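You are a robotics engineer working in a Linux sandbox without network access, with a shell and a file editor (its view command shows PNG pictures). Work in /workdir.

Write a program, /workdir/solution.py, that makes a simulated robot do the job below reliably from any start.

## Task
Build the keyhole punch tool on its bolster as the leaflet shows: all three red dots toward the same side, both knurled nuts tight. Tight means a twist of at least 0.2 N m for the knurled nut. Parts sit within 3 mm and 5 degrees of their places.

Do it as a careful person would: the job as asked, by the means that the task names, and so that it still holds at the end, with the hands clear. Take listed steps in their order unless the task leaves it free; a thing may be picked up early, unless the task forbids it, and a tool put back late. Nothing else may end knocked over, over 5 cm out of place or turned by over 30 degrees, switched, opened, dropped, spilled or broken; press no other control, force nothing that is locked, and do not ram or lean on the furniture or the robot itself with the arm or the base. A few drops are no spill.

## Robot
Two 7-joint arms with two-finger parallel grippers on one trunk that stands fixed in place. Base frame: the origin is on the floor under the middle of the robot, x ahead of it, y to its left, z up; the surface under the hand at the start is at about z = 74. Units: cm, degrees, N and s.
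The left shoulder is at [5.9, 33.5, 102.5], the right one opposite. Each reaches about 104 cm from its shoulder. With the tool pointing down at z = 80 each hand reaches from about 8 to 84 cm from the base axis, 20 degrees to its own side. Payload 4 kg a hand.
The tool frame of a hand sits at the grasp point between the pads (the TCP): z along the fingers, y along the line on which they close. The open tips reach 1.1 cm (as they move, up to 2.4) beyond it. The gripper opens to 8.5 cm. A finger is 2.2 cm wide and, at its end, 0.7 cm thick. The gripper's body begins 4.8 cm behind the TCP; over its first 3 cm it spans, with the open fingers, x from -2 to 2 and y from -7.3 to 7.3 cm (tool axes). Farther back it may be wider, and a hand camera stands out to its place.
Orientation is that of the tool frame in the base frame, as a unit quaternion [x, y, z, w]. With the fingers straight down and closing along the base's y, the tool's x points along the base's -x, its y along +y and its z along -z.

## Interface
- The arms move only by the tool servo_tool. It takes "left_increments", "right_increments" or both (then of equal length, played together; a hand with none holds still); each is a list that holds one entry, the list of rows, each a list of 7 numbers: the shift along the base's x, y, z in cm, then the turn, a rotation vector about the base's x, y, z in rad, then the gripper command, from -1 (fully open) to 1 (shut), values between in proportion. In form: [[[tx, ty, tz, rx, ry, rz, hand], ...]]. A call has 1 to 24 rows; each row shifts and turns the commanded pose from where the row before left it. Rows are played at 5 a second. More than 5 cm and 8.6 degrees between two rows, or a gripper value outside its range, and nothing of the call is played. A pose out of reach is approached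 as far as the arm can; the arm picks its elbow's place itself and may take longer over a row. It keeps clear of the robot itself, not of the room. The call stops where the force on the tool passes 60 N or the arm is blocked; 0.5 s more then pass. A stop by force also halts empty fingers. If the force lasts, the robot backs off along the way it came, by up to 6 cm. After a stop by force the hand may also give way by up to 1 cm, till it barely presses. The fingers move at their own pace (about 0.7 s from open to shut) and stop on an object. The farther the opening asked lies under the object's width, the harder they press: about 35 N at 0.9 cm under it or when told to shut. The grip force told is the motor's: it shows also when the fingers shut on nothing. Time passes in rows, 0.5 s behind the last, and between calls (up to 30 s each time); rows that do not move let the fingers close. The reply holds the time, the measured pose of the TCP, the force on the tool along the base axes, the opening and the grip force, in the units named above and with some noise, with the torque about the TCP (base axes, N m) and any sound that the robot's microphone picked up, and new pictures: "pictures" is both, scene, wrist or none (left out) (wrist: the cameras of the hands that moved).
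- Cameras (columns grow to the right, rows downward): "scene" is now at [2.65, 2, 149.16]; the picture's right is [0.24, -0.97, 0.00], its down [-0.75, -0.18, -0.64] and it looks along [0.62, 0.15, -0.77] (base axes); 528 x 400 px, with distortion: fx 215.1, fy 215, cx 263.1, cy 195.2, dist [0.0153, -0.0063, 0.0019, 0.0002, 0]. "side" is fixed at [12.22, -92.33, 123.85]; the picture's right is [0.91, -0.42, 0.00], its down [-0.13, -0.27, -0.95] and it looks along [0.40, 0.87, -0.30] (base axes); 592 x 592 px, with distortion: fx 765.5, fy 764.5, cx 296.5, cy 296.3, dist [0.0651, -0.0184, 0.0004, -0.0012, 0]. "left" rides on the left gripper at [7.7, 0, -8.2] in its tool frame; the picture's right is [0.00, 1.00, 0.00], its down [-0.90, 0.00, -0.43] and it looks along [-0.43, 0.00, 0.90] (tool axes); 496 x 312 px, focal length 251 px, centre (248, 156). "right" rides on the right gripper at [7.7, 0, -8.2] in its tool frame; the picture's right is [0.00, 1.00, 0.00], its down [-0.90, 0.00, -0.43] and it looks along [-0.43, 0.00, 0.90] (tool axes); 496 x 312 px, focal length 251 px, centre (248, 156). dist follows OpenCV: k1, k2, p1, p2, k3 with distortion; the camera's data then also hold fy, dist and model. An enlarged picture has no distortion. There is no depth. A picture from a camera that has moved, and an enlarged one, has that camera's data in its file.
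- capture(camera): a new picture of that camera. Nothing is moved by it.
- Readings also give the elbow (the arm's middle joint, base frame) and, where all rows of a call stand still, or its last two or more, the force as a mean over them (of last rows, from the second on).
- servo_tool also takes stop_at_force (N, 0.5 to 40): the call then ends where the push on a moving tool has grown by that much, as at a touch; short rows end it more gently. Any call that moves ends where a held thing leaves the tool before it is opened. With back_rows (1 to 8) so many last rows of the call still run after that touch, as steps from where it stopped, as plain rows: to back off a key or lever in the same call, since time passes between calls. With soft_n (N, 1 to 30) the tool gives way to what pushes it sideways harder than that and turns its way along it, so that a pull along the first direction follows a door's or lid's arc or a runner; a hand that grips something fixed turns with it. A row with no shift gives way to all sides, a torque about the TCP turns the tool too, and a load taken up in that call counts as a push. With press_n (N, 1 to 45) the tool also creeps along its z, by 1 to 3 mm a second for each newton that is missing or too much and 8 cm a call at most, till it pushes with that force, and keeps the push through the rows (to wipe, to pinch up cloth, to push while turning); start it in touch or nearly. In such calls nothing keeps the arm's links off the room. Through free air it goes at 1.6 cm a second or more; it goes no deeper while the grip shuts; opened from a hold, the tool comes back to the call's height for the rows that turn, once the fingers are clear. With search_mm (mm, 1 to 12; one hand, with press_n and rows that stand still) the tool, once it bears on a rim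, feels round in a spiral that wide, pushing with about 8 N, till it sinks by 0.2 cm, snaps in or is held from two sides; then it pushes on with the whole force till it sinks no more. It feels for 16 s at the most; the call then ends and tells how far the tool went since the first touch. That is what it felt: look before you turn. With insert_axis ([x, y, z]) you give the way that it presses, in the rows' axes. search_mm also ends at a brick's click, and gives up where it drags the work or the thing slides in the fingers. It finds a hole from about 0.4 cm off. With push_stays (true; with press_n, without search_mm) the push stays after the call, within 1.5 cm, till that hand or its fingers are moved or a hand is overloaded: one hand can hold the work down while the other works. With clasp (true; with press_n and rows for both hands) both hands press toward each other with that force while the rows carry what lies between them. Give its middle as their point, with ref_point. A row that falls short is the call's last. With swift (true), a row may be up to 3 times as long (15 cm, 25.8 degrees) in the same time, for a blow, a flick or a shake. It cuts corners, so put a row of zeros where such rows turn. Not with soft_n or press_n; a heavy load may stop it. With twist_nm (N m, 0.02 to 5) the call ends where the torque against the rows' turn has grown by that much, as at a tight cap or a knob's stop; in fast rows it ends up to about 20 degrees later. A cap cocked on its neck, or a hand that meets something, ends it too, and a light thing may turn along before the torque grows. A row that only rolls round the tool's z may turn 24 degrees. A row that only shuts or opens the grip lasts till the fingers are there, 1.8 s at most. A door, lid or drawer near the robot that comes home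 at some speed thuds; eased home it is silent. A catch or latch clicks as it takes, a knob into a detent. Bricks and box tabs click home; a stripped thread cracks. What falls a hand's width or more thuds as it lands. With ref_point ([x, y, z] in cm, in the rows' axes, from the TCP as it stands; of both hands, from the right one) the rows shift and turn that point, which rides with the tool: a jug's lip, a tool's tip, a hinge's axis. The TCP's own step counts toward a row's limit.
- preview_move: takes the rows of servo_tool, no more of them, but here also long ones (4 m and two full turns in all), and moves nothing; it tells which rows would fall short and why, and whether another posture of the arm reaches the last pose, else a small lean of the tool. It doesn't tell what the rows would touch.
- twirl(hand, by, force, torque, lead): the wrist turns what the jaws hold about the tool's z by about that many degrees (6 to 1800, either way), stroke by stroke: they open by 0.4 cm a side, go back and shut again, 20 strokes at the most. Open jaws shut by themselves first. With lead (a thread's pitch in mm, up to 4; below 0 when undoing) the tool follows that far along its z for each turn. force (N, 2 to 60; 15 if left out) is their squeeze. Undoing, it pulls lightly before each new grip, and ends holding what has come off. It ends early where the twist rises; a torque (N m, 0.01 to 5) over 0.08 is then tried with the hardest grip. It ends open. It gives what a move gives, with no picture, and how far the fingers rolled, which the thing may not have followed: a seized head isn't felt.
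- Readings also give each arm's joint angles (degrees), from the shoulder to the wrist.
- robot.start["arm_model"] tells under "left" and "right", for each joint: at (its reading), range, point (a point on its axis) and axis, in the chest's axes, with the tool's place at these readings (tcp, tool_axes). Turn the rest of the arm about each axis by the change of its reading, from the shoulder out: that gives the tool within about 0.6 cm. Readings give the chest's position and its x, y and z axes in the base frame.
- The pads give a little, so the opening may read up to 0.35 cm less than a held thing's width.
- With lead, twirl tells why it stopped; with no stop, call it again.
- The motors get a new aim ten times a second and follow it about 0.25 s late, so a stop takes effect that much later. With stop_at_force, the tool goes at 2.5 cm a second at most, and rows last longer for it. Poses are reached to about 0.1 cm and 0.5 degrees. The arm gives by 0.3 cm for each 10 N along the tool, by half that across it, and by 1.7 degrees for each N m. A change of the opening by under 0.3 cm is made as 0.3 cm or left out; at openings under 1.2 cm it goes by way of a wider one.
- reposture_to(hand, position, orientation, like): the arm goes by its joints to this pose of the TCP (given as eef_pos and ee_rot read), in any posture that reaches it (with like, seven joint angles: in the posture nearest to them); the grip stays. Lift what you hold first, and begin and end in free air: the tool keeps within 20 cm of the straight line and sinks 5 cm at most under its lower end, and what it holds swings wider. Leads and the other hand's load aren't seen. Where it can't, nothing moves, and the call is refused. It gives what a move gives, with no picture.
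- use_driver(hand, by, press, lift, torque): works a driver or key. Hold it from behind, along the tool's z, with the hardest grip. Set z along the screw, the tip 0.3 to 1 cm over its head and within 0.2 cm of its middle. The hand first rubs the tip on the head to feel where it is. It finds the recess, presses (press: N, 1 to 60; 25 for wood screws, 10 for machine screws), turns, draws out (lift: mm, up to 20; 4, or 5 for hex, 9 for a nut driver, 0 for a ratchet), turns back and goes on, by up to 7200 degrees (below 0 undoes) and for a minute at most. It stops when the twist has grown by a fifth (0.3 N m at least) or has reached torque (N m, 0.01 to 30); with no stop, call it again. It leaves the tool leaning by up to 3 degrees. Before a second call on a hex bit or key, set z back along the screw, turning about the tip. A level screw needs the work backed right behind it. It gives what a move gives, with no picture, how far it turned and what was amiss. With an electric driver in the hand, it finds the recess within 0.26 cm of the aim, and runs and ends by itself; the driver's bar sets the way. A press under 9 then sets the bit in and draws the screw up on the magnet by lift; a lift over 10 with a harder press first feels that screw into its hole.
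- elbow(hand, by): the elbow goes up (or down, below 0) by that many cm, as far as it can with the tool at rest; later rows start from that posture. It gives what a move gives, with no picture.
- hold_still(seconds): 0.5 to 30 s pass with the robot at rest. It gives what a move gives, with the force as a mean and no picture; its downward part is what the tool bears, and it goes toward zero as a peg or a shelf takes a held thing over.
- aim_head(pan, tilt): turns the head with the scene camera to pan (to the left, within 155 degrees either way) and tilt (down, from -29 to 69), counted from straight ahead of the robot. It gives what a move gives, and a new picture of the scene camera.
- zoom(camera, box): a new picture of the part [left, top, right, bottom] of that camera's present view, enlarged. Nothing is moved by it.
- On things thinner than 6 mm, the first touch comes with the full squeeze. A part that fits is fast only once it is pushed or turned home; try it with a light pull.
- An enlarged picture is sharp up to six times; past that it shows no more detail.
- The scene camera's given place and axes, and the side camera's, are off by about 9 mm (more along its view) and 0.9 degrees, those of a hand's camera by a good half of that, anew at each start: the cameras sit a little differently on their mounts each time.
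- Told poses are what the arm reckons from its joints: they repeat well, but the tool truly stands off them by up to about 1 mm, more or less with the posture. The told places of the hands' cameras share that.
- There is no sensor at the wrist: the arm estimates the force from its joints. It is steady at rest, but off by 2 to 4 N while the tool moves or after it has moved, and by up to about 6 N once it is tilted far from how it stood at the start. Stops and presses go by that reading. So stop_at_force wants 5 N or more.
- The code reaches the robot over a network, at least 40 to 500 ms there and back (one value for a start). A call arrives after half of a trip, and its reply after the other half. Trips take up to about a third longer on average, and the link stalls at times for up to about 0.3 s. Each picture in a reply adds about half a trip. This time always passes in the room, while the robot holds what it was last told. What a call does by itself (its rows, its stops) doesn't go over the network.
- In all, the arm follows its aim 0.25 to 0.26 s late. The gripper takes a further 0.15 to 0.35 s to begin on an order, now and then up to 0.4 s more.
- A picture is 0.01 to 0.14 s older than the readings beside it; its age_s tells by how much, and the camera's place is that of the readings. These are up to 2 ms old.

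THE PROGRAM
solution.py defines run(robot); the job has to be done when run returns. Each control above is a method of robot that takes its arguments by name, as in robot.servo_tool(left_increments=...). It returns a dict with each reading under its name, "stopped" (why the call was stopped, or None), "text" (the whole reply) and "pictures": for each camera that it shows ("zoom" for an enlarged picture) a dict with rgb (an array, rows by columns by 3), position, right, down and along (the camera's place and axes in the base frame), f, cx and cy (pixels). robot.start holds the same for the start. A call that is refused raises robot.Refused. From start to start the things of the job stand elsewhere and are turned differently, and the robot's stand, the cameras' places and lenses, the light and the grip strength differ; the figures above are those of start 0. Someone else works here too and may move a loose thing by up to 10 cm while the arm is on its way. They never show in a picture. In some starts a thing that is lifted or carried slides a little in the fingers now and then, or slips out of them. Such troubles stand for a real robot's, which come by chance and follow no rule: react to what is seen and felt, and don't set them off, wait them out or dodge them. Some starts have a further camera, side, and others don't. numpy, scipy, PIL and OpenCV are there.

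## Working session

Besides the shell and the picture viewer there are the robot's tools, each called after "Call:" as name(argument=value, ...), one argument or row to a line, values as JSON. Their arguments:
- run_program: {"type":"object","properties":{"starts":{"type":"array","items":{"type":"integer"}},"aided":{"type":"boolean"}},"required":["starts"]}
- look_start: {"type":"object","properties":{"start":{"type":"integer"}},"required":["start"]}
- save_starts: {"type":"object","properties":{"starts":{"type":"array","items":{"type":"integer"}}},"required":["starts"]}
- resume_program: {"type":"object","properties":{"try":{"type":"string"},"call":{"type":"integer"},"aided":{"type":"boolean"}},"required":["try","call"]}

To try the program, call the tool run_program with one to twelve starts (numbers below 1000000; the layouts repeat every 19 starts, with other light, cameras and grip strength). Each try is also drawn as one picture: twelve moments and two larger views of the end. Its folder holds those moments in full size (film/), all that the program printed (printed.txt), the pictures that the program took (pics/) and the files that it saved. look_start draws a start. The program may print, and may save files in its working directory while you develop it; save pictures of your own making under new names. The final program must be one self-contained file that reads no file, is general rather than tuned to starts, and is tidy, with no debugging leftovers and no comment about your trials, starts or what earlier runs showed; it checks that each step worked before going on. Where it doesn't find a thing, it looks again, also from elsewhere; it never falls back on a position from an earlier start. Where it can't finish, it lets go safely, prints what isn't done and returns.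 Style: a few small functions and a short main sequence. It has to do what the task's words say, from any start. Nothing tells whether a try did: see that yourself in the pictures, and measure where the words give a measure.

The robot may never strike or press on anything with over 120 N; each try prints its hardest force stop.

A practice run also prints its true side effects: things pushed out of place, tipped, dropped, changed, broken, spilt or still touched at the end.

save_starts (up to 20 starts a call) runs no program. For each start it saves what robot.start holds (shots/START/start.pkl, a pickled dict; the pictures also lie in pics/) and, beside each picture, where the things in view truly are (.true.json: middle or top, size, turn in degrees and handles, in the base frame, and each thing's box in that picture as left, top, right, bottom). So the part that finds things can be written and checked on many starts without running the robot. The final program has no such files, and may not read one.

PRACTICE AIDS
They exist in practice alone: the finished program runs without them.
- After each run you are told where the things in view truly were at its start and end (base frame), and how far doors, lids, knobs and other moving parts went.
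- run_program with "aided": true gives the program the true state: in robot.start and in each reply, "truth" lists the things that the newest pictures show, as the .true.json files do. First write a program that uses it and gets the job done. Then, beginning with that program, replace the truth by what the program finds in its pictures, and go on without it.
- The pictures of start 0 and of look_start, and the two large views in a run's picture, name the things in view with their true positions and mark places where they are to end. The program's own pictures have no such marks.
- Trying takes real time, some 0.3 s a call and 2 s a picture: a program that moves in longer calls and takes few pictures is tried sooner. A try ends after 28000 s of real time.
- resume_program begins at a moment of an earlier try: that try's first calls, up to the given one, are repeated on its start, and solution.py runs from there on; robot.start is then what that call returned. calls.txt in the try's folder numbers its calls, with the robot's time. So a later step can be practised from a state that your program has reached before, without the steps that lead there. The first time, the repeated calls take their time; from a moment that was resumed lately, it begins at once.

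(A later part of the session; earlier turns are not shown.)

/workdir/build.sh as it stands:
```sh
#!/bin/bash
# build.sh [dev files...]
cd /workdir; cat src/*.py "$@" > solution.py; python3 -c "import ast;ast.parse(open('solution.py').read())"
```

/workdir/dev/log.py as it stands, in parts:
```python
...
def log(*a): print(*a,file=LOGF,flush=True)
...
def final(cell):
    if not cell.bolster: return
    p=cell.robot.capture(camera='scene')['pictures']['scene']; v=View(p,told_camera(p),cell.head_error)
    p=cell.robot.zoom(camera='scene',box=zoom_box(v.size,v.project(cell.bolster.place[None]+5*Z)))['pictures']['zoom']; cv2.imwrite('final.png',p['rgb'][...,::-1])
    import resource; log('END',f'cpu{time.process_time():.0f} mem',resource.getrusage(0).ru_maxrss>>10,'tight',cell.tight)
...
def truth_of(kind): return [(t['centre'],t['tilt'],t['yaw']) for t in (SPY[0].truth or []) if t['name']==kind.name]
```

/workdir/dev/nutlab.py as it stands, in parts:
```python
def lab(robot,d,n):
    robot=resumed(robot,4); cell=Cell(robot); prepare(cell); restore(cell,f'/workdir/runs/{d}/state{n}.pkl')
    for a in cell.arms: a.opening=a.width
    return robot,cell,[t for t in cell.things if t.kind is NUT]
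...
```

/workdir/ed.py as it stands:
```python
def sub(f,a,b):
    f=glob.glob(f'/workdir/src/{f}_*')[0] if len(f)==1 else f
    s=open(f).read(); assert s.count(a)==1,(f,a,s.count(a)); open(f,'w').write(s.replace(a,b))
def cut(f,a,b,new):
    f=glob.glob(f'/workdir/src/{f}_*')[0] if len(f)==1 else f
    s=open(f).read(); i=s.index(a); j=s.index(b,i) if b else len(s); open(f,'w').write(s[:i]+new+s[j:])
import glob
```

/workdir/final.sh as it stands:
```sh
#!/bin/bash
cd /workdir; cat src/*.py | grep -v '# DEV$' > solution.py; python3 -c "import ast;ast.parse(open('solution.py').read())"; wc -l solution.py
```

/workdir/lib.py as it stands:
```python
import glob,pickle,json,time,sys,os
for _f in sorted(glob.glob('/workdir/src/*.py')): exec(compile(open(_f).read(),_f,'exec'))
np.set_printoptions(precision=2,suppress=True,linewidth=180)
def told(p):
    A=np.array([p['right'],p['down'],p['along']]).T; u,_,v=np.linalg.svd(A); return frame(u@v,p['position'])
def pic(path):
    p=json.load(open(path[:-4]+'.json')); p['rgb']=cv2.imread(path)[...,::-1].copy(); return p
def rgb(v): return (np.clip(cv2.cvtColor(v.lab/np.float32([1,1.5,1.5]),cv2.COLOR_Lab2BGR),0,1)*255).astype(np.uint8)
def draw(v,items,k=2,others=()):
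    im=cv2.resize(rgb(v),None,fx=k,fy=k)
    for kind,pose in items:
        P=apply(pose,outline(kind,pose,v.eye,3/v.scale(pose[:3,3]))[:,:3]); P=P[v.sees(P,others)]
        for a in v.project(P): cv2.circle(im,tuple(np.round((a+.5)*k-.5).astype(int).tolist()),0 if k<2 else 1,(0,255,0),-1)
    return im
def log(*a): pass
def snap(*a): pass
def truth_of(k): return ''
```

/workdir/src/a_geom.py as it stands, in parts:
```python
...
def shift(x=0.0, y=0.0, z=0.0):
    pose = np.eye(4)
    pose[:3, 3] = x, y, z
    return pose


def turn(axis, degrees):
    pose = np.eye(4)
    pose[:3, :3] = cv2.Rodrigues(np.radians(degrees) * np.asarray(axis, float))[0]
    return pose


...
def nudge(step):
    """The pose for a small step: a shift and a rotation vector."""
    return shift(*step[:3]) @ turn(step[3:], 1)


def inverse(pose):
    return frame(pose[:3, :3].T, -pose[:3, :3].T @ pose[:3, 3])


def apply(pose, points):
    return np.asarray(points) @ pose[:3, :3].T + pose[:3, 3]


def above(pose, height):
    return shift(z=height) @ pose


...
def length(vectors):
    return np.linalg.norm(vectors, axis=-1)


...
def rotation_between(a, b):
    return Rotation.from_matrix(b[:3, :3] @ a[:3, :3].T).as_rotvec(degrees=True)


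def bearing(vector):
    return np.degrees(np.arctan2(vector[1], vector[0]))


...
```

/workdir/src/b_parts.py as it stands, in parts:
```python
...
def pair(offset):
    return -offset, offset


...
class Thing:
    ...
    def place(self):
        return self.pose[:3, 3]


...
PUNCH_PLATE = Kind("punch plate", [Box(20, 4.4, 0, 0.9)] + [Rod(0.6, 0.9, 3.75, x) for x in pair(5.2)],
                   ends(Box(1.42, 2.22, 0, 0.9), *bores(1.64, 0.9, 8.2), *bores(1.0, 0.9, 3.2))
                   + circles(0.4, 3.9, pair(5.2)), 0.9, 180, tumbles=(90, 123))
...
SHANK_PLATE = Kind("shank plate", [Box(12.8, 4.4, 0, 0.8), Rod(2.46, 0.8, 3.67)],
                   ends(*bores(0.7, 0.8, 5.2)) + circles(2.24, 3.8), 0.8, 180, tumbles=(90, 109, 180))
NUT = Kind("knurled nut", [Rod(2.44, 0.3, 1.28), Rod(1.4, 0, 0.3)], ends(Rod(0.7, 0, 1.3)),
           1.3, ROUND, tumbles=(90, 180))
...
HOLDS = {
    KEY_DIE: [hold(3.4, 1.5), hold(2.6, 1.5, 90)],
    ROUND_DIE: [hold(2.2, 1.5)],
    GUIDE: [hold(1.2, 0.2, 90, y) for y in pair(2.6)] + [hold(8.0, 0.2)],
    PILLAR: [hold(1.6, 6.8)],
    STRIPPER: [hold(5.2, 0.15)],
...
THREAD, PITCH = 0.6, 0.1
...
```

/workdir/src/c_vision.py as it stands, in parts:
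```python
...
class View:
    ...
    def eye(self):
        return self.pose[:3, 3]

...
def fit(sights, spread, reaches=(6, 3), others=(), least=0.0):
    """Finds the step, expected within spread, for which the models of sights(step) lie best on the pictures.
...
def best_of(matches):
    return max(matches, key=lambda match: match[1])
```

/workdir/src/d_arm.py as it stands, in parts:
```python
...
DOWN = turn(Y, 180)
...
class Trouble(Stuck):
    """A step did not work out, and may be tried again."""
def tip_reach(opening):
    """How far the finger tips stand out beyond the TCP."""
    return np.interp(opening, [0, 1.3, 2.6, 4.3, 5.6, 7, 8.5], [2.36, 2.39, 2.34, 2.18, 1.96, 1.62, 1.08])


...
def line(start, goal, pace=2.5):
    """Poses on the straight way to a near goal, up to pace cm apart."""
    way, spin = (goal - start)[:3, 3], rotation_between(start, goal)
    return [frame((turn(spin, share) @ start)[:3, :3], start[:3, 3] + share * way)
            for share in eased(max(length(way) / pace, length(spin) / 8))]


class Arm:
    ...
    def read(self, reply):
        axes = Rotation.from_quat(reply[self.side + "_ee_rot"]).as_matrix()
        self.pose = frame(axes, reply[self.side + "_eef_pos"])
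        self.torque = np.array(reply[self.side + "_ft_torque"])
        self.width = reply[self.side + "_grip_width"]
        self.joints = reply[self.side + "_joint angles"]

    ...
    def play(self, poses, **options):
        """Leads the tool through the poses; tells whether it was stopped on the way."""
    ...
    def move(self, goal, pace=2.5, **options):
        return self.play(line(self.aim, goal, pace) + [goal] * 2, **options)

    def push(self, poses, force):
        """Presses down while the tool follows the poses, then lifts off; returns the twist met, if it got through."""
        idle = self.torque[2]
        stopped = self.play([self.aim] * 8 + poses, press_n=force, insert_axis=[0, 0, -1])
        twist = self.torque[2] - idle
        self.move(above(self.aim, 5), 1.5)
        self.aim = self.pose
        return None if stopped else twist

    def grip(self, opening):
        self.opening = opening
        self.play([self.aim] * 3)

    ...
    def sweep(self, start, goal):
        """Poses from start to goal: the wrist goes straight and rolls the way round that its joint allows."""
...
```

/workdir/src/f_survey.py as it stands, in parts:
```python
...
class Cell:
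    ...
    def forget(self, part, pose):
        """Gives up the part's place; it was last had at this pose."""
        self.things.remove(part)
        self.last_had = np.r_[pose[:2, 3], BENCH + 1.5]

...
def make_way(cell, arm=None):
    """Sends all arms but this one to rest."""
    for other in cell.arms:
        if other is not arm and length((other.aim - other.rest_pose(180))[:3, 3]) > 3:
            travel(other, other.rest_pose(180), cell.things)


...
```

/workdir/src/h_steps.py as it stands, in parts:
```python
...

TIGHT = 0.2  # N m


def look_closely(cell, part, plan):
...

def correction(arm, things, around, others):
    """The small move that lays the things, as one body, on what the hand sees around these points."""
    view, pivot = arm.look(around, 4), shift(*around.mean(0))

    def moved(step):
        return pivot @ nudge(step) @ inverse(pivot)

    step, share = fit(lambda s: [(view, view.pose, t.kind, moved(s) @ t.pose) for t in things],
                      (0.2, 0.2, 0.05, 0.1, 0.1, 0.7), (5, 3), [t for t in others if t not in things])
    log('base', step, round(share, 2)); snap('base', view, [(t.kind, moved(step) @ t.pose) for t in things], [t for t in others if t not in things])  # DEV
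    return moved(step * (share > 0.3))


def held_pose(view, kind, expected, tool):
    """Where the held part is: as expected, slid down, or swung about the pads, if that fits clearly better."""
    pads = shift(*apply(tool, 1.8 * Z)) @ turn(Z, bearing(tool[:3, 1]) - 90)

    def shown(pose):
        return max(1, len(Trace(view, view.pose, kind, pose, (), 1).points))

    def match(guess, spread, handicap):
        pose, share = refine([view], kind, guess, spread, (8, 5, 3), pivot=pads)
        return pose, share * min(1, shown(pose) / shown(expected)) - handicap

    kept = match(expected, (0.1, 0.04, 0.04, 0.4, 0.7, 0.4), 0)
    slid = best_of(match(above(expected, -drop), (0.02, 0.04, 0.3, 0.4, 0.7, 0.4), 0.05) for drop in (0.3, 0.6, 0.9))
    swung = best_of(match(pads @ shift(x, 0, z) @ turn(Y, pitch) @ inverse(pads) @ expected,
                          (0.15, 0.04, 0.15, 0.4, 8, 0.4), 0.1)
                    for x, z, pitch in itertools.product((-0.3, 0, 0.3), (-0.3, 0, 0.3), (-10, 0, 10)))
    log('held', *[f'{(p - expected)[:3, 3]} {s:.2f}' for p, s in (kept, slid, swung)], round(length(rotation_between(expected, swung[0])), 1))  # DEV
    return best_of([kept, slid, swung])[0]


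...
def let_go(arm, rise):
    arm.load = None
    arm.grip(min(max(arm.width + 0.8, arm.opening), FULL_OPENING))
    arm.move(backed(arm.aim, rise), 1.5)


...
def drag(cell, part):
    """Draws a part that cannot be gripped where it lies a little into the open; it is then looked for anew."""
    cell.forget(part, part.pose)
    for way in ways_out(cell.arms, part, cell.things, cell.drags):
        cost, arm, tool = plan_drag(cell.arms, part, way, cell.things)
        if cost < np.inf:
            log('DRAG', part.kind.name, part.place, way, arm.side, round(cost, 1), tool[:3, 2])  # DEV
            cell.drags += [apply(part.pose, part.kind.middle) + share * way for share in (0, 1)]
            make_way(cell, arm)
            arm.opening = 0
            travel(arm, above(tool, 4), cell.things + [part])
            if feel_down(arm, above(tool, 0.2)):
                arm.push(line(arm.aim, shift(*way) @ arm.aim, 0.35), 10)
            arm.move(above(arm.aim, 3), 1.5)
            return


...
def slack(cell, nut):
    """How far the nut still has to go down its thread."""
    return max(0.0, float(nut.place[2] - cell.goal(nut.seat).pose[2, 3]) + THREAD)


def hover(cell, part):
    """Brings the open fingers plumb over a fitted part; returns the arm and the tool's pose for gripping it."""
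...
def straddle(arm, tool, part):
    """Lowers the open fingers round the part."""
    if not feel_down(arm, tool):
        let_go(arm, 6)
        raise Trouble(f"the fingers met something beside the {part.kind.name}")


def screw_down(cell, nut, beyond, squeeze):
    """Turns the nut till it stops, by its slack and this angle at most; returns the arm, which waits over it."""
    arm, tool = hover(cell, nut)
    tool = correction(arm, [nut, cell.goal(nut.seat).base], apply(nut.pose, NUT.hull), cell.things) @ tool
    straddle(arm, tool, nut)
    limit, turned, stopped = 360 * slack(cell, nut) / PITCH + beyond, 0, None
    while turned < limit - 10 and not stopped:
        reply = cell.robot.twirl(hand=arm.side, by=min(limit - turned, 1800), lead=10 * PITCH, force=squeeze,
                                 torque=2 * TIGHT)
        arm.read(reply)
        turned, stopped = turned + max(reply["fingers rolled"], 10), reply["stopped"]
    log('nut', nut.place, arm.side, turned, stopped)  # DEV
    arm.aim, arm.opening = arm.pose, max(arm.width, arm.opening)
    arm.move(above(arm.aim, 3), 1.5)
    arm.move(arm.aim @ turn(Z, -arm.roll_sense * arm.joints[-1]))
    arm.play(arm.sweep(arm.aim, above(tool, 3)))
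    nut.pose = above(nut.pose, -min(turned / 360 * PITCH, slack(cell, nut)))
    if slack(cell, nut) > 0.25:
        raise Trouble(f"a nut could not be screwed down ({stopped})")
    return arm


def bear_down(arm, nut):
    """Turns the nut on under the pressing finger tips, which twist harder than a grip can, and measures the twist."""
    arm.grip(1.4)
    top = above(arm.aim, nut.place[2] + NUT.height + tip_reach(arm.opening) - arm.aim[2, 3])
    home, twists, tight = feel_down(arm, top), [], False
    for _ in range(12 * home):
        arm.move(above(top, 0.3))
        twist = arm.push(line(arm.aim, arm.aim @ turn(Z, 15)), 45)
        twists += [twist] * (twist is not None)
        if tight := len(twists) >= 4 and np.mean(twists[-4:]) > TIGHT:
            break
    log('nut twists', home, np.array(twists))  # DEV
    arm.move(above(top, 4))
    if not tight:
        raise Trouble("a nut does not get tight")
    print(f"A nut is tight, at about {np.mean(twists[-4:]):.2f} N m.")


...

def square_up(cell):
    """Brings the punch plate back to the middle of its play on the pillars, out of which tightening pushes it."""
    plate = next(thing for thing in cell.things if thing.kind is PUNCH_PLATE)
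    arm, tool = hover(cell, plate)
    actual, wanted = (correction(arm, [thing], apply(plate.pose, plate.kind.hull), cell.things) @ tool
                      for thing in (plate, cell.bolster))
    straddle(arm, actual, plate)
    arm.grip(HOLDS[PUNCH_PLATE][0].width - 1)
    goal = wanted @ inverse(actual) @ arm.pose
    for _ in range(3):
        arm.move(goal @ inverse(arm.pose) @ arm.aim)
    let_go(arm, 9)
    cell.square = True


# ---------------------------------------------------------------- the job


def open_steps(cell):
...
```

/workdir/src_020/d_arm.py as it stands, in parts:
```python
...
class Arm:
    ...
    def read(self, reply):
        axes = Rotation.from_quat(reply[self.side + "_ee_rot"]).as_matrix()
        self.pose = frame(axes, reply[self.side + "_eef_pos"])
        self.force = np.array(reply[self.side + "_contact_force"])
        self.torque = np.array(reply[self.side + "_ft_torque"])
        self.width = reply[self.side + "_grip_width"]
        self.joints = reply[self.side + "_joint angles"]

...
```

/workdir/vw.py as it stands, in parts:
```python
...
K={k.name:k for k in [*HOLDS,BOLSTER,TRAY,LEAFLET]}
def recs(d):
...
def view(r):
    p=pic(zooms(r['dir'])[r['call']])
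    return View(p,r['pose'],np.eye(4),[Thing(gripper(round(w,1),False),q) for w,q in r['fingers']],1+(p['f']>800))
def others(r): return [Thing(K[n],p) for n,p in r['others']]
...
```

```bash
cd /workdir
python3 - <<'EOF'
from ed import *
sub('d','''        self.torque = np.array(reply[self.side + "_ft_torque"])''','''        self.force = np.array(reply[self.side + "_contact_force"])''')
cut('d','    def push(self, poses, force):','    def grip(self, opening):','''    def stroke(self, way, force):
        """Presses down, strokes along the way and lifts off; returns the pose and the force at the stroke's end."""
        poses = [self.aim] * 8 + line(self.aim, shift(*way) @ self.aim, 0.35)
        self.play(poses, press_n=force, insert_axis=[0, 0, -1])
        felt = self.pose, self.force
        self.move(above(self.aim, 5), 1.5)
        self.aim = self.pose
        return felt

''')
sub('h','arm.push(line(arm.aim, shift(*way) @ arm.aim, 0.35), 10)','arm.stroke(way, 10)')
sub('h','''    if slack(cell, nut) > 0.25:
        raise Trouble(f"a nut could not be screwed down ({stopped})")''','''    if slack(cell, nut) > 0.25 or "nothing" in str(stopped):
        cell.forget(nut, nut.pose)
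        raise Trouble(f"a nut could not be screwed down ({stopped})")''')
cut('h','def bear_down(arm, nut):','def square_up(cell):','''def thumb(arm, nut):
    """Turns the nut on like a thumb: the shut finger tips press on its rim and stroke along it.

    That twists harder than a grip can, and the force against the stroke tells the twist.
    """
    rim = shift(*nut.place) @ turn(Z, bearing(arm.shoulder - nut.place)) @ shift(KNURL, 0, NUT.height) @ turn(Y, 16)
    start, way = rim @ shift(0.1, 0.7, tip_reach(0)) @ turn(Z, 90) @ DOWN, -rim[:3, 1]
    arm.grip(0)
    arm.play(arm.sweep(arm.aim, above(start, 3)))
    twists = [0]
    while len(twists) <= 8 and min(twists[-2:]) < 1.5 * TIGHT:
        arm.move(above(start, 1))
        pose, force = arm.stroke(3 * way, 45)
        twists.append(-force @ way * KNURL / 100)
        log('nut stroke', arm.side, force, (inverse(start) @ pose)[:3, 3], round(twists[-1], 2))  # DEV
    arm.move(above(arm.aim, 4))
    proud = (pose - start)[:3, 3] @ rim[:3, 2]
    if proud > 0.25:
        nut.pose = above(nut.pose, min(proud, THREAD))
        raise Trouble("a nut is not down yet")
    if min(twists[-2:]) < TIGHT:
        raise Trouble("a nut does not get tight")
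    print(f"A nut is tight, at about {twists[-1]:.2f} N m.")


def tighten(cell):
    """Runs both nuts down, so that the shank plate stays level, and then tightens them."""
    nuts = [thing for thing in cell.things if thing.kind is NUT]
    for nut in nuts:
        if slack(cell, nut) > PITCH:
            screw_down(cell, nut, 0, 15)
    for nut in reversed(nuts):
        thumb(screw_down(cell, nut, 540, 60), nut)
    cell.tight = True


''')
sub('h','TIGHT = 0.2  # N m\n','TIGHT = 0.2   # N m\nKNURL = 1.22  # radius of a nut\'s rim\n')
EOF
sed -n '/def stroke/,/def grip/p' src/d*.py; sed -n '/^def tighten/,/^def square_up/p' src/h*.py; grep -n "torque" src/*.py
cat > dev/e18.py <<'EOF'

def run(robot):
    robot,cell,nuts=lab(robot,'037_start50',365) if robot.start['time']>1300 else lab(robot,'020_start42',390)
    if robot.start['time']<1300:
        for t in nuts: t.pose=above(t.pose,.15)
    tighten(cell)
    robot.capture(camera='left'); log('X',truth_of(NUT),truth_of(SHANK_PLATE))
    square_up(cell); make_way(cell); final(cell)
EOF
./build.sh dev/log.py dev/nutlab.py dev/e18.py
```

```text
    def stroke(self, way, force):
        """Presses down, strokes along the way and lifts off; returns the pose and the force at the stroke's end."""
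        poses = [self.aim] * 8 + line(self.aim, shift(*way) @ self.aim, 0.35)
        self.play(poses, press_n=force, insert_axis=[0, 0, -1])
        felt = self.pose, self.force
        self.move(above(self.aim, 5), 1.5)
        self.aim = self.pose
        return felt

    def grip(self, opening):
def tighten(cell):
    """Runs both nuts down, so that the shank plate stays level, and then tightens them."""
    nuts = [thing for thing in cell.things if thing.kind is NUT]
    for nut in nuts:
        if slack(cell, nut) > PITCH:
            screw_down(cell, nut, 0, 15)
    for nut in reversed(nuts):
        thumb(screw_down(cell, nut, 540, 60), nut)
    cell.tight = True


def square_up(cell):
src/h_steps.py:307:                                 torque=2 * TIGHT)
```

Call:
resume_program(
  try="020_start42",
  call=390,
  aided=true,
)

```text
start 42: the program ran to its end; ended at 1421 s after 67 calls; force stops 0; side effects: none; picture: runs/041_start42/film.png
truly, at the start (base frame, cm): keyhole die middle [54.9, -20.6, 77.9], turned -97.0 degrees; keyhole punch middle [83.8, -14.2, 76.5], turned -116.0 degrees; stripper plate middle [47.0, 33.0, 74.4], turned 121.0 degrees; punch plate middle [61.8, 32.7, 75.9], turned 105.0 degrees; shank plate middle [75.9, 44.7, 75.9], turned -97.0 degrees; guide pillar middle [70.5, -10.8, 79.0], turned -97.0 degrees; round die middle [56.2, -9.1, 77.9], turned -97.0 degrees; stock guide middle [73.6, 28.6, 74.5], turned 144.0 degrees; die spring middle [63.4, -9.9, 78.3], turned -97.0 degrees; round punch middle [42.8, -2.4, 76.5], turned -18.0 degrees; guide pillar middle [69.9, -16.5, 79.0], turned -97.0 degrees; round die middle [55.6, -14.8, 77.9], turned -97.0 degrees; stock guide middle [70.5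, 9.2, 74.5], turned -45.0 degrees; die spring middle [62.7, -15.7, 78.3], turned -97.0 degrees; round punch middle [38.7, -12.7, 76.5], turned 119.0 degrees; knurled nut middle [54.2, -26.4, 77.4], turned -97.0 degrees
truly, at the end (base frame, cm): keyhole die middle [58.0, 9.5, 76.5], turned -90.0 degrees; keyhole punch middle [58.1, 9.6, 80.9], turned -90.0 degrees; stripper plate middle [58.0, 9.6, 78.3], turned 90.0 degrees; punch plate middle [58.1, 9.6, 83.6], turned 90.0 degrees; shank plate middle [58.1, 9.6, 85.3], turned 90.0 degrees; guide pillar middle [58.0, 17.8, 79.1], turned -79.0 degrees; round die middle [58.0, 12.7, 76.5], turned -150.0 degrees; stock guide middle [58.0, 14.7, 77.3], turned 90.0 degrees; die spring middle [58.1, 17.8, 80.2], turned -75.0 degrees; round punch middle [58.1, 12.7, 80.9], turned -49.0 degrees; guide pillar middle [58.0, 1.4, 79.1], turned -79.0 degrees; round die middle [58.0, 6.3, 76.5], turned -30.0 degrees; stock guide middle [58.0, 4.3, 77.3], turned -90.0 degrees; die spring middle [58.1, 1.4, 80.2], turned -92.0 degrees; round punch middle [58.1, 6.3, 80.9], turned 104.0 degrees; knurled nut middle [58.1, 4.4, 84.8], turned -92.0 degrees
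A nut is tight, at about 0.40 N m.
A nut is tight, at about 0.38 N m.
```

```bash
cd /workdir; grep "^X\|^nut\|^base" runs/041_start42/log.txt | sed 's/  */ /g' | cut -c1-220
```

```text
base [ 0.01 0.19 -0. 0.01 -0.01 -0.08] 0.72
nut [58. 4.3 84.8] left 2160.0 None
base [ 0.03 0.16 -0. -0. -0. -0.22] 0.75
nut [57.99 14.7 84.8 ] left 2160.0 None
base [-0.03 0.12 -0. -0. -0. -0.19] 0.77
nut [57.99 14.7 84.2 ] left 540.0 None
nut stroke left [-18.5 -19.8 44.3] [0.88 0.34 0.06] 0.3
nut stroke left [-25.9 -25.5 44.9] [0.27 0.18 0.07] 0.4
base [-0.07 0.02 0. 0. 0. 0.15] 0.29
nut [58. 4.3 84.2] left 540.0 None
nut stroke left [-24. -18.3 45.5] [0.58 0.53 0.02] 0.34
nut stroke left [-27.7 -20. 44.5] [0.17 0.22 0.06] 0.38
X [([58.1, 4.6, 84.8], 0, -92.0)] [([58.1, 9.8, 85.3], 0, 90.0)]
base [0.1 0.26 0.01 0. 0. 0.16] 0.83
base [ 0.04 0.02 0. 0. -0. -0.06] 0.95
```

```bash
cd /workdir; cat vw.py; sed -n '/^def fit(/,/^def refine/p' src/c*.py; grep -n "^FAIR\|^SURE" src/*.py
```

```text
from lib import *
K={k.name:k for k in [*HOLDS,BOLSTER,TRAY,LEAFLET]}
def recs(d):
    out=[]
    if not os.path.exists(d+'/views.pkl'): return out
    with open(d+'/views.pkl','rb') as f:
        while 1:
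            try: r=pickle.load(f)
            except Exception: break
            r['dir']=d; out.append(r)
    return out
@lru_cache(None)
def zooms(d):
    calls=[int(l.split()[0]) for l in open(d+'/calls.txt') if l.split()[0].isdigit() and 'zoom' in l]
    return dict(zip(calls,sorted(glob.glob(d+'/pics/*_zoom.png'),key=lambda f:int(f.split('/')[-1].split('_')[0]))))
def view(r):
    p=pic(zooms(r['dir'])[r['call']])
    return View(p,r['pose'],np.eye(4),[Thing(gripper(round(w,1),False),q) for w,q in r['fingers']],1+(p['f']>800))
def others(r): return [Thing(K[n],p) for n,p in r['others']]
def crop(r,kind,pose,size=330,overlay=True,oth=()):
    p=pic(zooms(r['dir'])[r['call']]); v=View(p,r['pose'],np.eye(4),view(r).blinds)
    P=v.project(apply(pose,kind.hull)); c=(P.min(0)+P.max(0))/2; h=(P.max(0)-P.min(0)).max()*.6; k=size/2/h
    im=cv2.warpAffine(p['rgb'][...,::-1],np.array([[k,0,size/2-k*c[0]],[0,k,size/2-k*c[1]]]),(size,size),flags=cv2.INTER_CUBIC)
    if overlay:
        Q=apply(pose,outline(kind,pose,v.eye,9/k/v.scale(pose[:3,3]))[:,:3]); Q=Q[v.sees(Q,oth)]
        for a in v.project(Q): cv2.circle(im,tuple(np.round((a-c)*k+size/2).astype(int).tolist()),1,(0,255,0),-1)
    return im
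def sheet(ims,cols,name):
    ims=ims+[ims[0]*0]*(-len(ims)%cols); cv2.imwrite(name,np.vstack([np.hstack(ims[i:i+cols]) for i in range(0,len(ims),cols)]))
def state(d,i=-1): return pickle.load(open(sorted(glob.glob(d+'/state*.pkl'),key=lambda f:int(f.split('state')[-1][:-4]))[i],'rb'))
def overviews(d):
    he=state(d)[2]; Zs=zooms(d)
    calls=[int(l.split()[0]) for l in open(d+'/calls.txt') if 'aim_head' in l]
    return [(lambda c=c:[View(p,told_camera(p),he) for p in (pic(Zs[c+i]) for i in range(1,7))]) for c in calls]
def fit(sights, spread, reaches=(6, 3), others=(), least=0.0):
    """Finds the step, expected within spread, for which the models of sights(step) lie best on the pictures.

    sights gives (view, camera pose, kind, pose) for each. Also returns the share of the visible edges that
    were found, which is cut down if less than the share least of them is visible.
    """
    spread = np.asarray(spread, float)
    step, found = np.zeros(len(spread)), 0.0
    for reach in reaches:
        traces = [Trace(*sight, others, reach) for sight in sights(step)]
        offsets, strength = (np.vstack([getattr(t, name) for t in traces]) for name in ("offsets", "strength"))
        if len(offsets) < 12:
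            return step, 0.0
        effect = np.array([np.concatenate([t.moved(s[1], s[3]) for t, s in zip(traces, sights(step + probe))])
                           for probe in 1e-4 * np.eye(len(step))]).T / 1e-4
        change, rows = np.zeros(len(step)), np.arange(len(offsets))
        trust = strength ** 2 / (strength ** 2 + 6)
        worth = np.concatenate([np.full(len(t.points), 15 / max(30, len(t.points))) for t in traces])
        for slack in np.geomspace(0.8 * reach, 1.2, 8):
            closeness = 1 / (1 + ((offsets - (effect @ change)[:, None]) / slack) ** 2)
            chosen = rows, np.argmax(trust * strength ** 0.3 * closeness, 1)
            weight = (trust * closeness ** 2)[chosen] * worth
            normal = effect.T @ (effect * weight[:, None]) + np.diag(spread ** -2)
            change = np.linalg.solve(normal, effect.T @ (weight * offsets[chosen]) - step / spread ** 2)
        step = step + change
        found = (trust * closeness)[chosen].sum() / max(len(offsets), least * sum(t.in_frame for t in traces))
    return step, found


def refine(views, kind, pose, spread, reaches=(6, 3), others=(), pivot=None):
src/c_vision.py:6:FAIR, SURE = 0.38, 0.55            # the shares of its edges at which a part seems to be there, and surely is
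```

```bash
cd /workdir && export OMP_NUM_THREADS=1; cat > n5.py <<'EOF'
from vw import *
np.set_printoptions(precision=2,suppress=True)
def corr(r,off,reaches):
    v=view(r); s0=[Thing(K[n],shift(*off)@p) for n,p in r['items']]; pv=shift(*s0[0].place)
    mv=lambda s:pv@nudge(s)@inverse(pv)
    return fit(lambda s:[(v,v.pose,t.kind,mv(s)@t.pose) for t in s0],(0.2,0.2,0.05,0.1,0.1,0.7),reaches,[t for t in others(r)])
for d in ('runs/041_start42','runs/037_start53'):
  for r in recs(d):
    if r['name']!='base' or r['items'][0][0] not in('knurled nut','punch plate'): continue
    out=[]
    for off in ((0,0,0),(0,-.35,0),(-.25,-.25,0)):
        for re_ in ((5,3),(14,8,5,3)):
            s,sh=corr(r,off,re_); out.append(f'{s[:2]+off[:2]}{sh:.2f}')
    print(r['items'][0][0][:5],*out)
EOF
python3 n5.py | sed 's/  */ /g'
```

```text
Traceback (most recent call last):
  File "/workdir/n5.py", line 13, in <module>
    s,sh=corr(r,off,re_); out.append(f'{s[:2]+off[:2]}{sh:.2f}')
         ~~~~^^^^^^^^^^^
  File "/workdir/n5.py", line 4, in corr
    v=view(r); s0=[Thing(K[n],shift(*off)@p) for n,p in r['items']]; pv=shift(*s0[0].place)
  File "/workdir/vw.py", line 17, in view
    p=pic(zooms(r['dir'])[r['call']])
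          ~~~~~~~~~~~~~~~^^^^^^^^^^^
KeyError: 3
```

```bash
cd /workdir && export OMP_NUM_THREADS=1; sed -i "s#runs/041_start42#runs/037_start50#" n5.py; python3 n5.py | sed 's/  */ /g'
```

```text
punch [0. 0.]0.91 [0. 0.]0.91 [-0. -0.39]0.71 [-0. -0.01]0.91 [-0.2 -0.38]0.11 [-0. -0.]0.91
punch [ 0. -0.]0.93 [ 0. -0.]0.93 [ 0. -0.22]0.83 [ 0. -0.02]0.92 [-0.33 -0.2 ]0.06 [ 0. -0.02]0.93
punch [0. 0.]0.96 [0. 0.]0.96 [-0. -0.36]0.80 [ 0. -0.01]0.95 [-0.21 -0.19]0.07 [-0. -0.]0.95
punch [0. 0.]0.74 [0. 0.]0.74 [ 0. -0.3]0.59 [ 0. -0.01]0.74 [-0.17 -0.22]0.43 [-0. -0.01]0.74
punch [0. 0.]0.90 [0. 0.]0.90 [ 0. -0.3]0.68 [ 0. -0.]0.90 [-0.17 -0.15]0.48 [-0. -0.]0.90
punch [-0. 0.]0.86 [0. 0.]0.87 [ 0. -0.51]0.69 [-0. -0.]0.86 [-0.23 -0.27]0.54 [-0.23 -0.03]0.63
knurl [0. 0.01]0.77 [0. 0.01]0.77 [ 0. -0.41]0.37 [0. 0.]0.77 [-0.19 -0.16]0.32 [0. 0.]0.77
knurl [ 0. -0.]0.77 [ 0. -0.]0.77 [ 0. -0.19]0.38 [ 0. -0.]0.77 [-0.23 -0.17]0.21 [-0. -0.]0.77
knurl [ 0. -0.]0.79 [ 0. -0.]0.79 [ 0. -0.25]0.35 [ 0. -0.01]0.79 [-0.24 -0.23]0.22 [ 0. -0.]0.79
knurl [0. 0.]0.79 [0. 0.]0.79 [-0.01 -0.39]0.38 [-0. -0.]0.80 [-0.2 -0.14]0.32 [-0. -0.]0.80
knurl [-0.01 0.01]0.78 [-0.01 0.01]0.78 [-0.02 -0.35]0.37 [-0.01 0.01]0.78 [-0.25 -0.22]0.23 [-0.01 0.01]0.78
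knurl [-0. 0.02]0.35 [ 0.24 -0.03]0.79 [-0.01 -0.36]0.25 [-0. 0.]0.34 [-0.28 -0.31]0.17 [-0.26 0.08]0.21
knurl [-0. 0.]0.37 [ 0.24 -0.03]0.78 [-0.01 -0.36]0.24 [ 0.24 -0.04]0.78 [-0.28 -0.29]0.19 [-0.27 -0.01]0.24
knurl [0. 0.]0.80 [0. 0.]0.80 [-0.01 -0.41]0.38 [ 0. -0.]0.80 [-0.21 -0.17]0.30 [-0. -0.]0.80
punch [-0.01 -0.01]0.84 [-0.01 -0.01]0.84 [-0.01 -0.03]0.85 [-0.01 -0.03]0.85 [-0.01 -0.02]0.83 [-0.01 -0.02]0.84
punch [0. 0.]0.89 [0. 0.]0.89 [ 0. -0.41]0.71 [ 0. -0.01]0.89 [-0.31 -0.41]0.12 [-0. -0.]0.89
punch [ 0. -0.01]0.91 [ 0. -0.01]0.92 [ 0. -0.23]0.82 [ 0. -0.03]0.91 [-0.3 -0.27]0.06 [-0. -0.02]0.91
punch [0. 0.01]0.94 [0. 0.01]0.94 [ 0. -0.33]0.84 [ 0. -0.01]0.94 [-0.27 -0.29]0.08 [-0. -0.01]0.94
punch [ 0. -0.]0.79 [ 0. -0.]0.79 [-0. -0.34]0.63 [ 0. -0.01]0.77 [-0. -0.15]0.65 [-0. -0.01]0.77
punch [0. 0.]0.85 [0. 0.]0.85 [ 0. -0.37]0.65 [-0. -0.01]0.85 [-0.19 -0.18]0.51 [-0.13 -0.03]0.53
punch [0. 0.]0.86 [0. 0.]0.86 [ 0. -0.4]0.59 [-0. -0.]0.86 [-0.27 -0.15]0.50 [-0.28 -0.02]0.57
knurl [ 0. -0.]0.79 [ 0. -0.]0.79 [ 0. -0.16]0.40 [ 0. -0.01]0.79 [-0.22 -0.21]0.26 [ 0. -0.]0.79
knurl [0. 0.]0.75 [0. 0.]0.75 [-0. -0.35]0.36 [ 0. -0.]0.75 [-0.23 -0.21]0.32 [-0. -0.]0.75
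knurl [0. 0.]0.81 [0. 0.]0.81 [-0. -0.38]0.36 [ 0. -0.]0.80 [-0.23 -0.17]0.30 [-0. -0.]0.80
knurl [ 0.07 -0.06]0.77 [ 0.07 -0.06]0.77 [ 0.06 -0.16]0.41 [ 0.07 -0.06]0.77 [-0.19 -0.2 ]0.21 [-0.17 -0.02]0.39
knurl [ 0.05 -0.05]0.77 [ 0.05 -0.05]0.77 [ 0.05 -0.16]0.42 [ 0.06 -0.06]0.77 [-0.19 -0.2 ]0.24 [-0.18 -0.01]0.38
knurl [0. 0.]0.79 [0. 0.]0.79 [-0.01 -0.31]0.38 [ 0. -0.]0.79 [-0.23 -0.2 ]0.29 [-0. -0.]0.79
knurl [-0. -0.03]0.34 [0.22 0.08]0.80 [-0. -0.32]0.28 [-0.01 -0.05]0.35 [-0.27 -0.26]0.20 [-0.13 -0.12]0.26
knurl [ 0.03 -0. ]0.76 [ 0.03 -0. ]0.76 [ 0.02 -0.24]0.34 [ 0.03 -0.01]0.76 [-0.21 -0.15]0.26 [-0.2 0.03]0.38
punch [-0.01 0.01]0.87 [-0.01 0.01]0.87 [-0.01 -0.02]0.88 [-0.01 -0.03]0.87 [-0.02 -0.02]0.88 [-0.02 -0.01]0.87
```

```bash
cd /workdir && export OMP_NUM_THREADS=1; python3 - <<'EOF'
from ed import *
cut('h','def correction(arm, things, around, others):','def held_pose(','''def correction(arm, things, around, others):
    """The small move that lays the things, as one body, on what the hand sees around these points."""
    view, pivot = arm.look(around, 4), shift(*around.mean(0))

    def match(x, y):
        def moved(step):
            return shift(x, y) @ pivot @ nudge(step) @ inverse(pivot)

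        step, share = fit(lambda s: [(view, view.pose, t.kind, moved(s) @ t.pose) for t in things],
                          (0.2, 0.2, 0.05, 0.1, 0.1, 0.7), (10, 5, 3), [t for t in others if t not in things])
        return moved(step), share - 0.1 * np.hypot(x, y)

    move, share = best_of(match(x, y) for x, y in [(0, 0), *itertools.product(pair(0.2), repeat=2)])
    log('base', (move @ pivot - pivot)[:3, 3], rotation_between(np.eye(4), move), round(share, 2)); snap('base', view, [(t.kind, move @ t.pose) for t in things], [t for t in others if t not in things])  # DEV
    return move if share > 0.3 else np.eye(4)


''')
cut('h','def square_up(cell):','''

# ---------------------------------------------------------------- the job''','''def square_up(cell):
    """Looks whether the punch plate is in the middle of its play on the pillars; if not, it is moved there."""
    plate = next(thing for thing in cell.things if thing.kind is PUNCH_PLATE)
    arm, tool = hover(cell, plate)
    points = apply(plate.pose, plate.kind.hull)
    actual, wanted = (correction(arm, [thing], points, cell.things) for thing in (plate, cell.bolster))
    cell.square = length(apply(actual, points) - apply(wanted, points)).max() < 0.16
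    if not cell.square:
        straddle(arm, actual @ tool, plate)
        arm.grip(HOLDS[PUNCH_PLATE][0].width - 1)
        goal = wanted @ inverse(actual) @ arm.pose
        for _ in range(3):
            arm.move(goal @ inverse(arm.pose) @ arm.aim)
        let_go(arm, 9)
''')
EOF
grep -n "def pair" -A2 src/*.py; grep -n "def best_of" -A3 src/*.py; cat lib.py | head -8
cat > n5.py <<'EOF'
from vw import *
import time,lib
np.set_printoptions(precision=2,suppress=True)
correction.__globals__.update(log=lambda *a:None,snap=lambda *a:None)
class A:
    def look(s,*a): return s.v
E={}; t0=time.time(); n=0
for d in ('runs/037_start50','runs/037_start53','runs/020_start44'):
  for r in recs(d):
    if r['name']!='base': continue
    a=A(); a.v=view(r); k=r['items'][0][0]
    for off in ((0,0,0),(0,-.35,0),(-.25,-.25,0))[:1 if k=='bolster' else 3]:
        T=[Thing(K[n_],shift(*off)@p) for n_,p in r['items']]; m=correction(a,T,T[0].place[None],others(r)); n+=1
        E.setdefault((k,off),[]).append(length((m@T[0].pose-r['items'][0][1])[:2,3]))
for k,v in E.items(): print(k,len(v),np.sort(v)[-8:])
print((time.time()-t0)/n)
EOF
python3 n5.py
```

```text
src/b_parts.py:18:def pair(offset):
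src/b_parts.py-19-    return -offset, offset
src/b_parts.py-20-
src/c_vision.py:244:def best_of(matches):
src/c_vision.py-245-    return max(matches, key=lambda match: match[1])
import glob,pickle,json,time,sys,os
for _f in sorted(glob.glob('/workdir/src/*.py')): exec(compile(open(_f).read(),_f,'exec'))
np.set_printoptions(precision=2,suppress=True,linewidth=180)
def told(p):
    A=np.array([p['right'],p['down'],p['along']]).T; u,_,v=np.linalg.svd(A); return frame(u@v,p['position'])
def pic(path):
    p=json.load(open(path[:-4]+'.json')); p['rgb']=cv2.imread(path)[...,::-1].copy(); return p
def rgb(v): return (np.clip(cv2.cvtColor(v.lab/np.float32([1,1.5,1.5]),cv2.COLOR_Lab2BGR),0,1)*255).astype(np.uint8)
('bolster', (0, 0, 0)) 36 [0.   0.   0.   0.   0.   0.   0.   0.02]
('punch plate', (0, 0, 0)) 20 [0.   0.   0.   0.01 0.01 0.01 0.01 0.06]
('punch plate', (0, -0.35, 0)) 20 [0.01 0.01 0.01 0.01 0.01 0.03 0.03 0.04]
('punch plate', (-0.25, -0.25, 0)) 20 [0.01 0.01 0.01 0.02 0.02 0.02 0.02 0.03]
('knurled nut', (0, 0, 0)) 21 [0.03 0.04 0.07 0.08 0.09 0.24 0.24 0.25]
('knurled nut', (0, -0.35, 0)) 21 [0.03 0.04 0.07 0.08 0.09 0.24 0.24 0.25]
('knurled nut', (-0.25, -0.25, 0)) 21 [0.01 0.03 0.03 0.03 0.04 0.07 0.08 0.09]
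0.14399115844342694
```

```bash
cd /workdir && ./final.sh && awk 'length>120' solution.py | wc -l && (python3 -m pyflakes solution.py 2>/dev/null; grep -n "log(\|snap(\|DEV" solution.py); rm -rf src_042; cp -r src src_042; sed -n '/^def screw_down/,/^def square_up/p' solution.py
```

```text
1691 solution.py
0
def screw_down(cell, nut, beyond, squeeze):
    """Turns the nut till it stops, by its slack and this angle at most; returns the arm, which waits over it."""
    arm, tool = hover(cell, nut)
    tool = correction(arm, [nut, cell.goal(nut.seat).base], apply(nut.pose, NUT.hull), cell.things) @ tool
    straddle(arm, tool, nut)
    limit, turned, stopped = 360 * slack(cell, nut) / PITCH + beyond, 0, None
    while turned < limit - 10 and not stopped:
        reply = cell.robot.twirl(hand=arm.side, by=min(limit - turned, 1800), lead=10 * PITCH, force=squeeze,
                                 torque=2 * TIGHT)
        arm.read(reply)
        turned, stopped = turned + max(reply["fingers rolled"], 10), reply["stopped"]
    arm.aim, arm.opening = arm.pose, max(arm.width, arm.opening)
    arm.move(above(arm.aim, 3), 1.5)
    arm.move(arm.aim @ turn(Z, -arm.roll_sense * arm.joints[-1]))
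    arm.play(arm.sweep(arm.aim, above(tool, 3)))
    nut.pose = above(nut.pose, -min(turned / 360 * PITCH, slack(cell, nut)))
    if slack(cell, nut) > 0.25 or "nothing" in str(stopped):
        cell.forget(nut, nut.pose)
        raise Trouble(f"a nut could not be screwed down ({stopped})")
    return arm


def thumb(arm, nut):
    """Turns the nut on like a thumb: the shut finger tips press on its rim and stroke along it.

    That twists harder than a grip can, and the force against the stroke tells the twist.
    """
    rim = shift(*nut.place) @ turn(Z, bearing(arm.shoulder - nut.place)) @ shift(KNURL, 0, NUT.height) @ turn(Y, 16)
    start, way = rim @ shift(0.1, 0.7, tip_reach(0)) @ turn(Z, 90) @ DOWN, -rim[:3, 1]
    arm.grip(0)
    arm.play(arm.sweep(arm.aim, above(start, 3)))
    twists = [0]
    while len(twists) <= 8 and min(twists[-2:]) < 1.5 * TIGHT:
        arm.move(above(start, 1))
        pose, force = arm.stroke(3 * way, 45)
        twists.append(-force @ way * KNURL / 100)
    arm.move(above(arm.aim, 4))
    proud = (pose - start)[:3, 3] @ rim[:3, 2]
    if proud > 0.25:
        nut.pose = above(nut.pose, min(proud, THREAD))
        raise Trouble("a nut is not down yet")
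    if min(twists[-2:]) < TIGHT:
        raise Trouble("a nut does not get tight")
    print(f"A nut is tight, at about {twists[-1]:.2f} N m.")


def tighten(cell):
    """Runs both nuts down, so that the shank plate stays level, and then tightens them."""
    nuts = [thing for thing in cell.things if thing.kind is NUT]
    for nut in nuts:
        if slack(cell, nut) > PITCH:
            screw_down(cell, nut, 0, 15)
    for nut in reversed(nuts):
        thumb(screw_down(cell, nut, 540, 60), nut)
    cell.tight = True


def square_up(cell):
```

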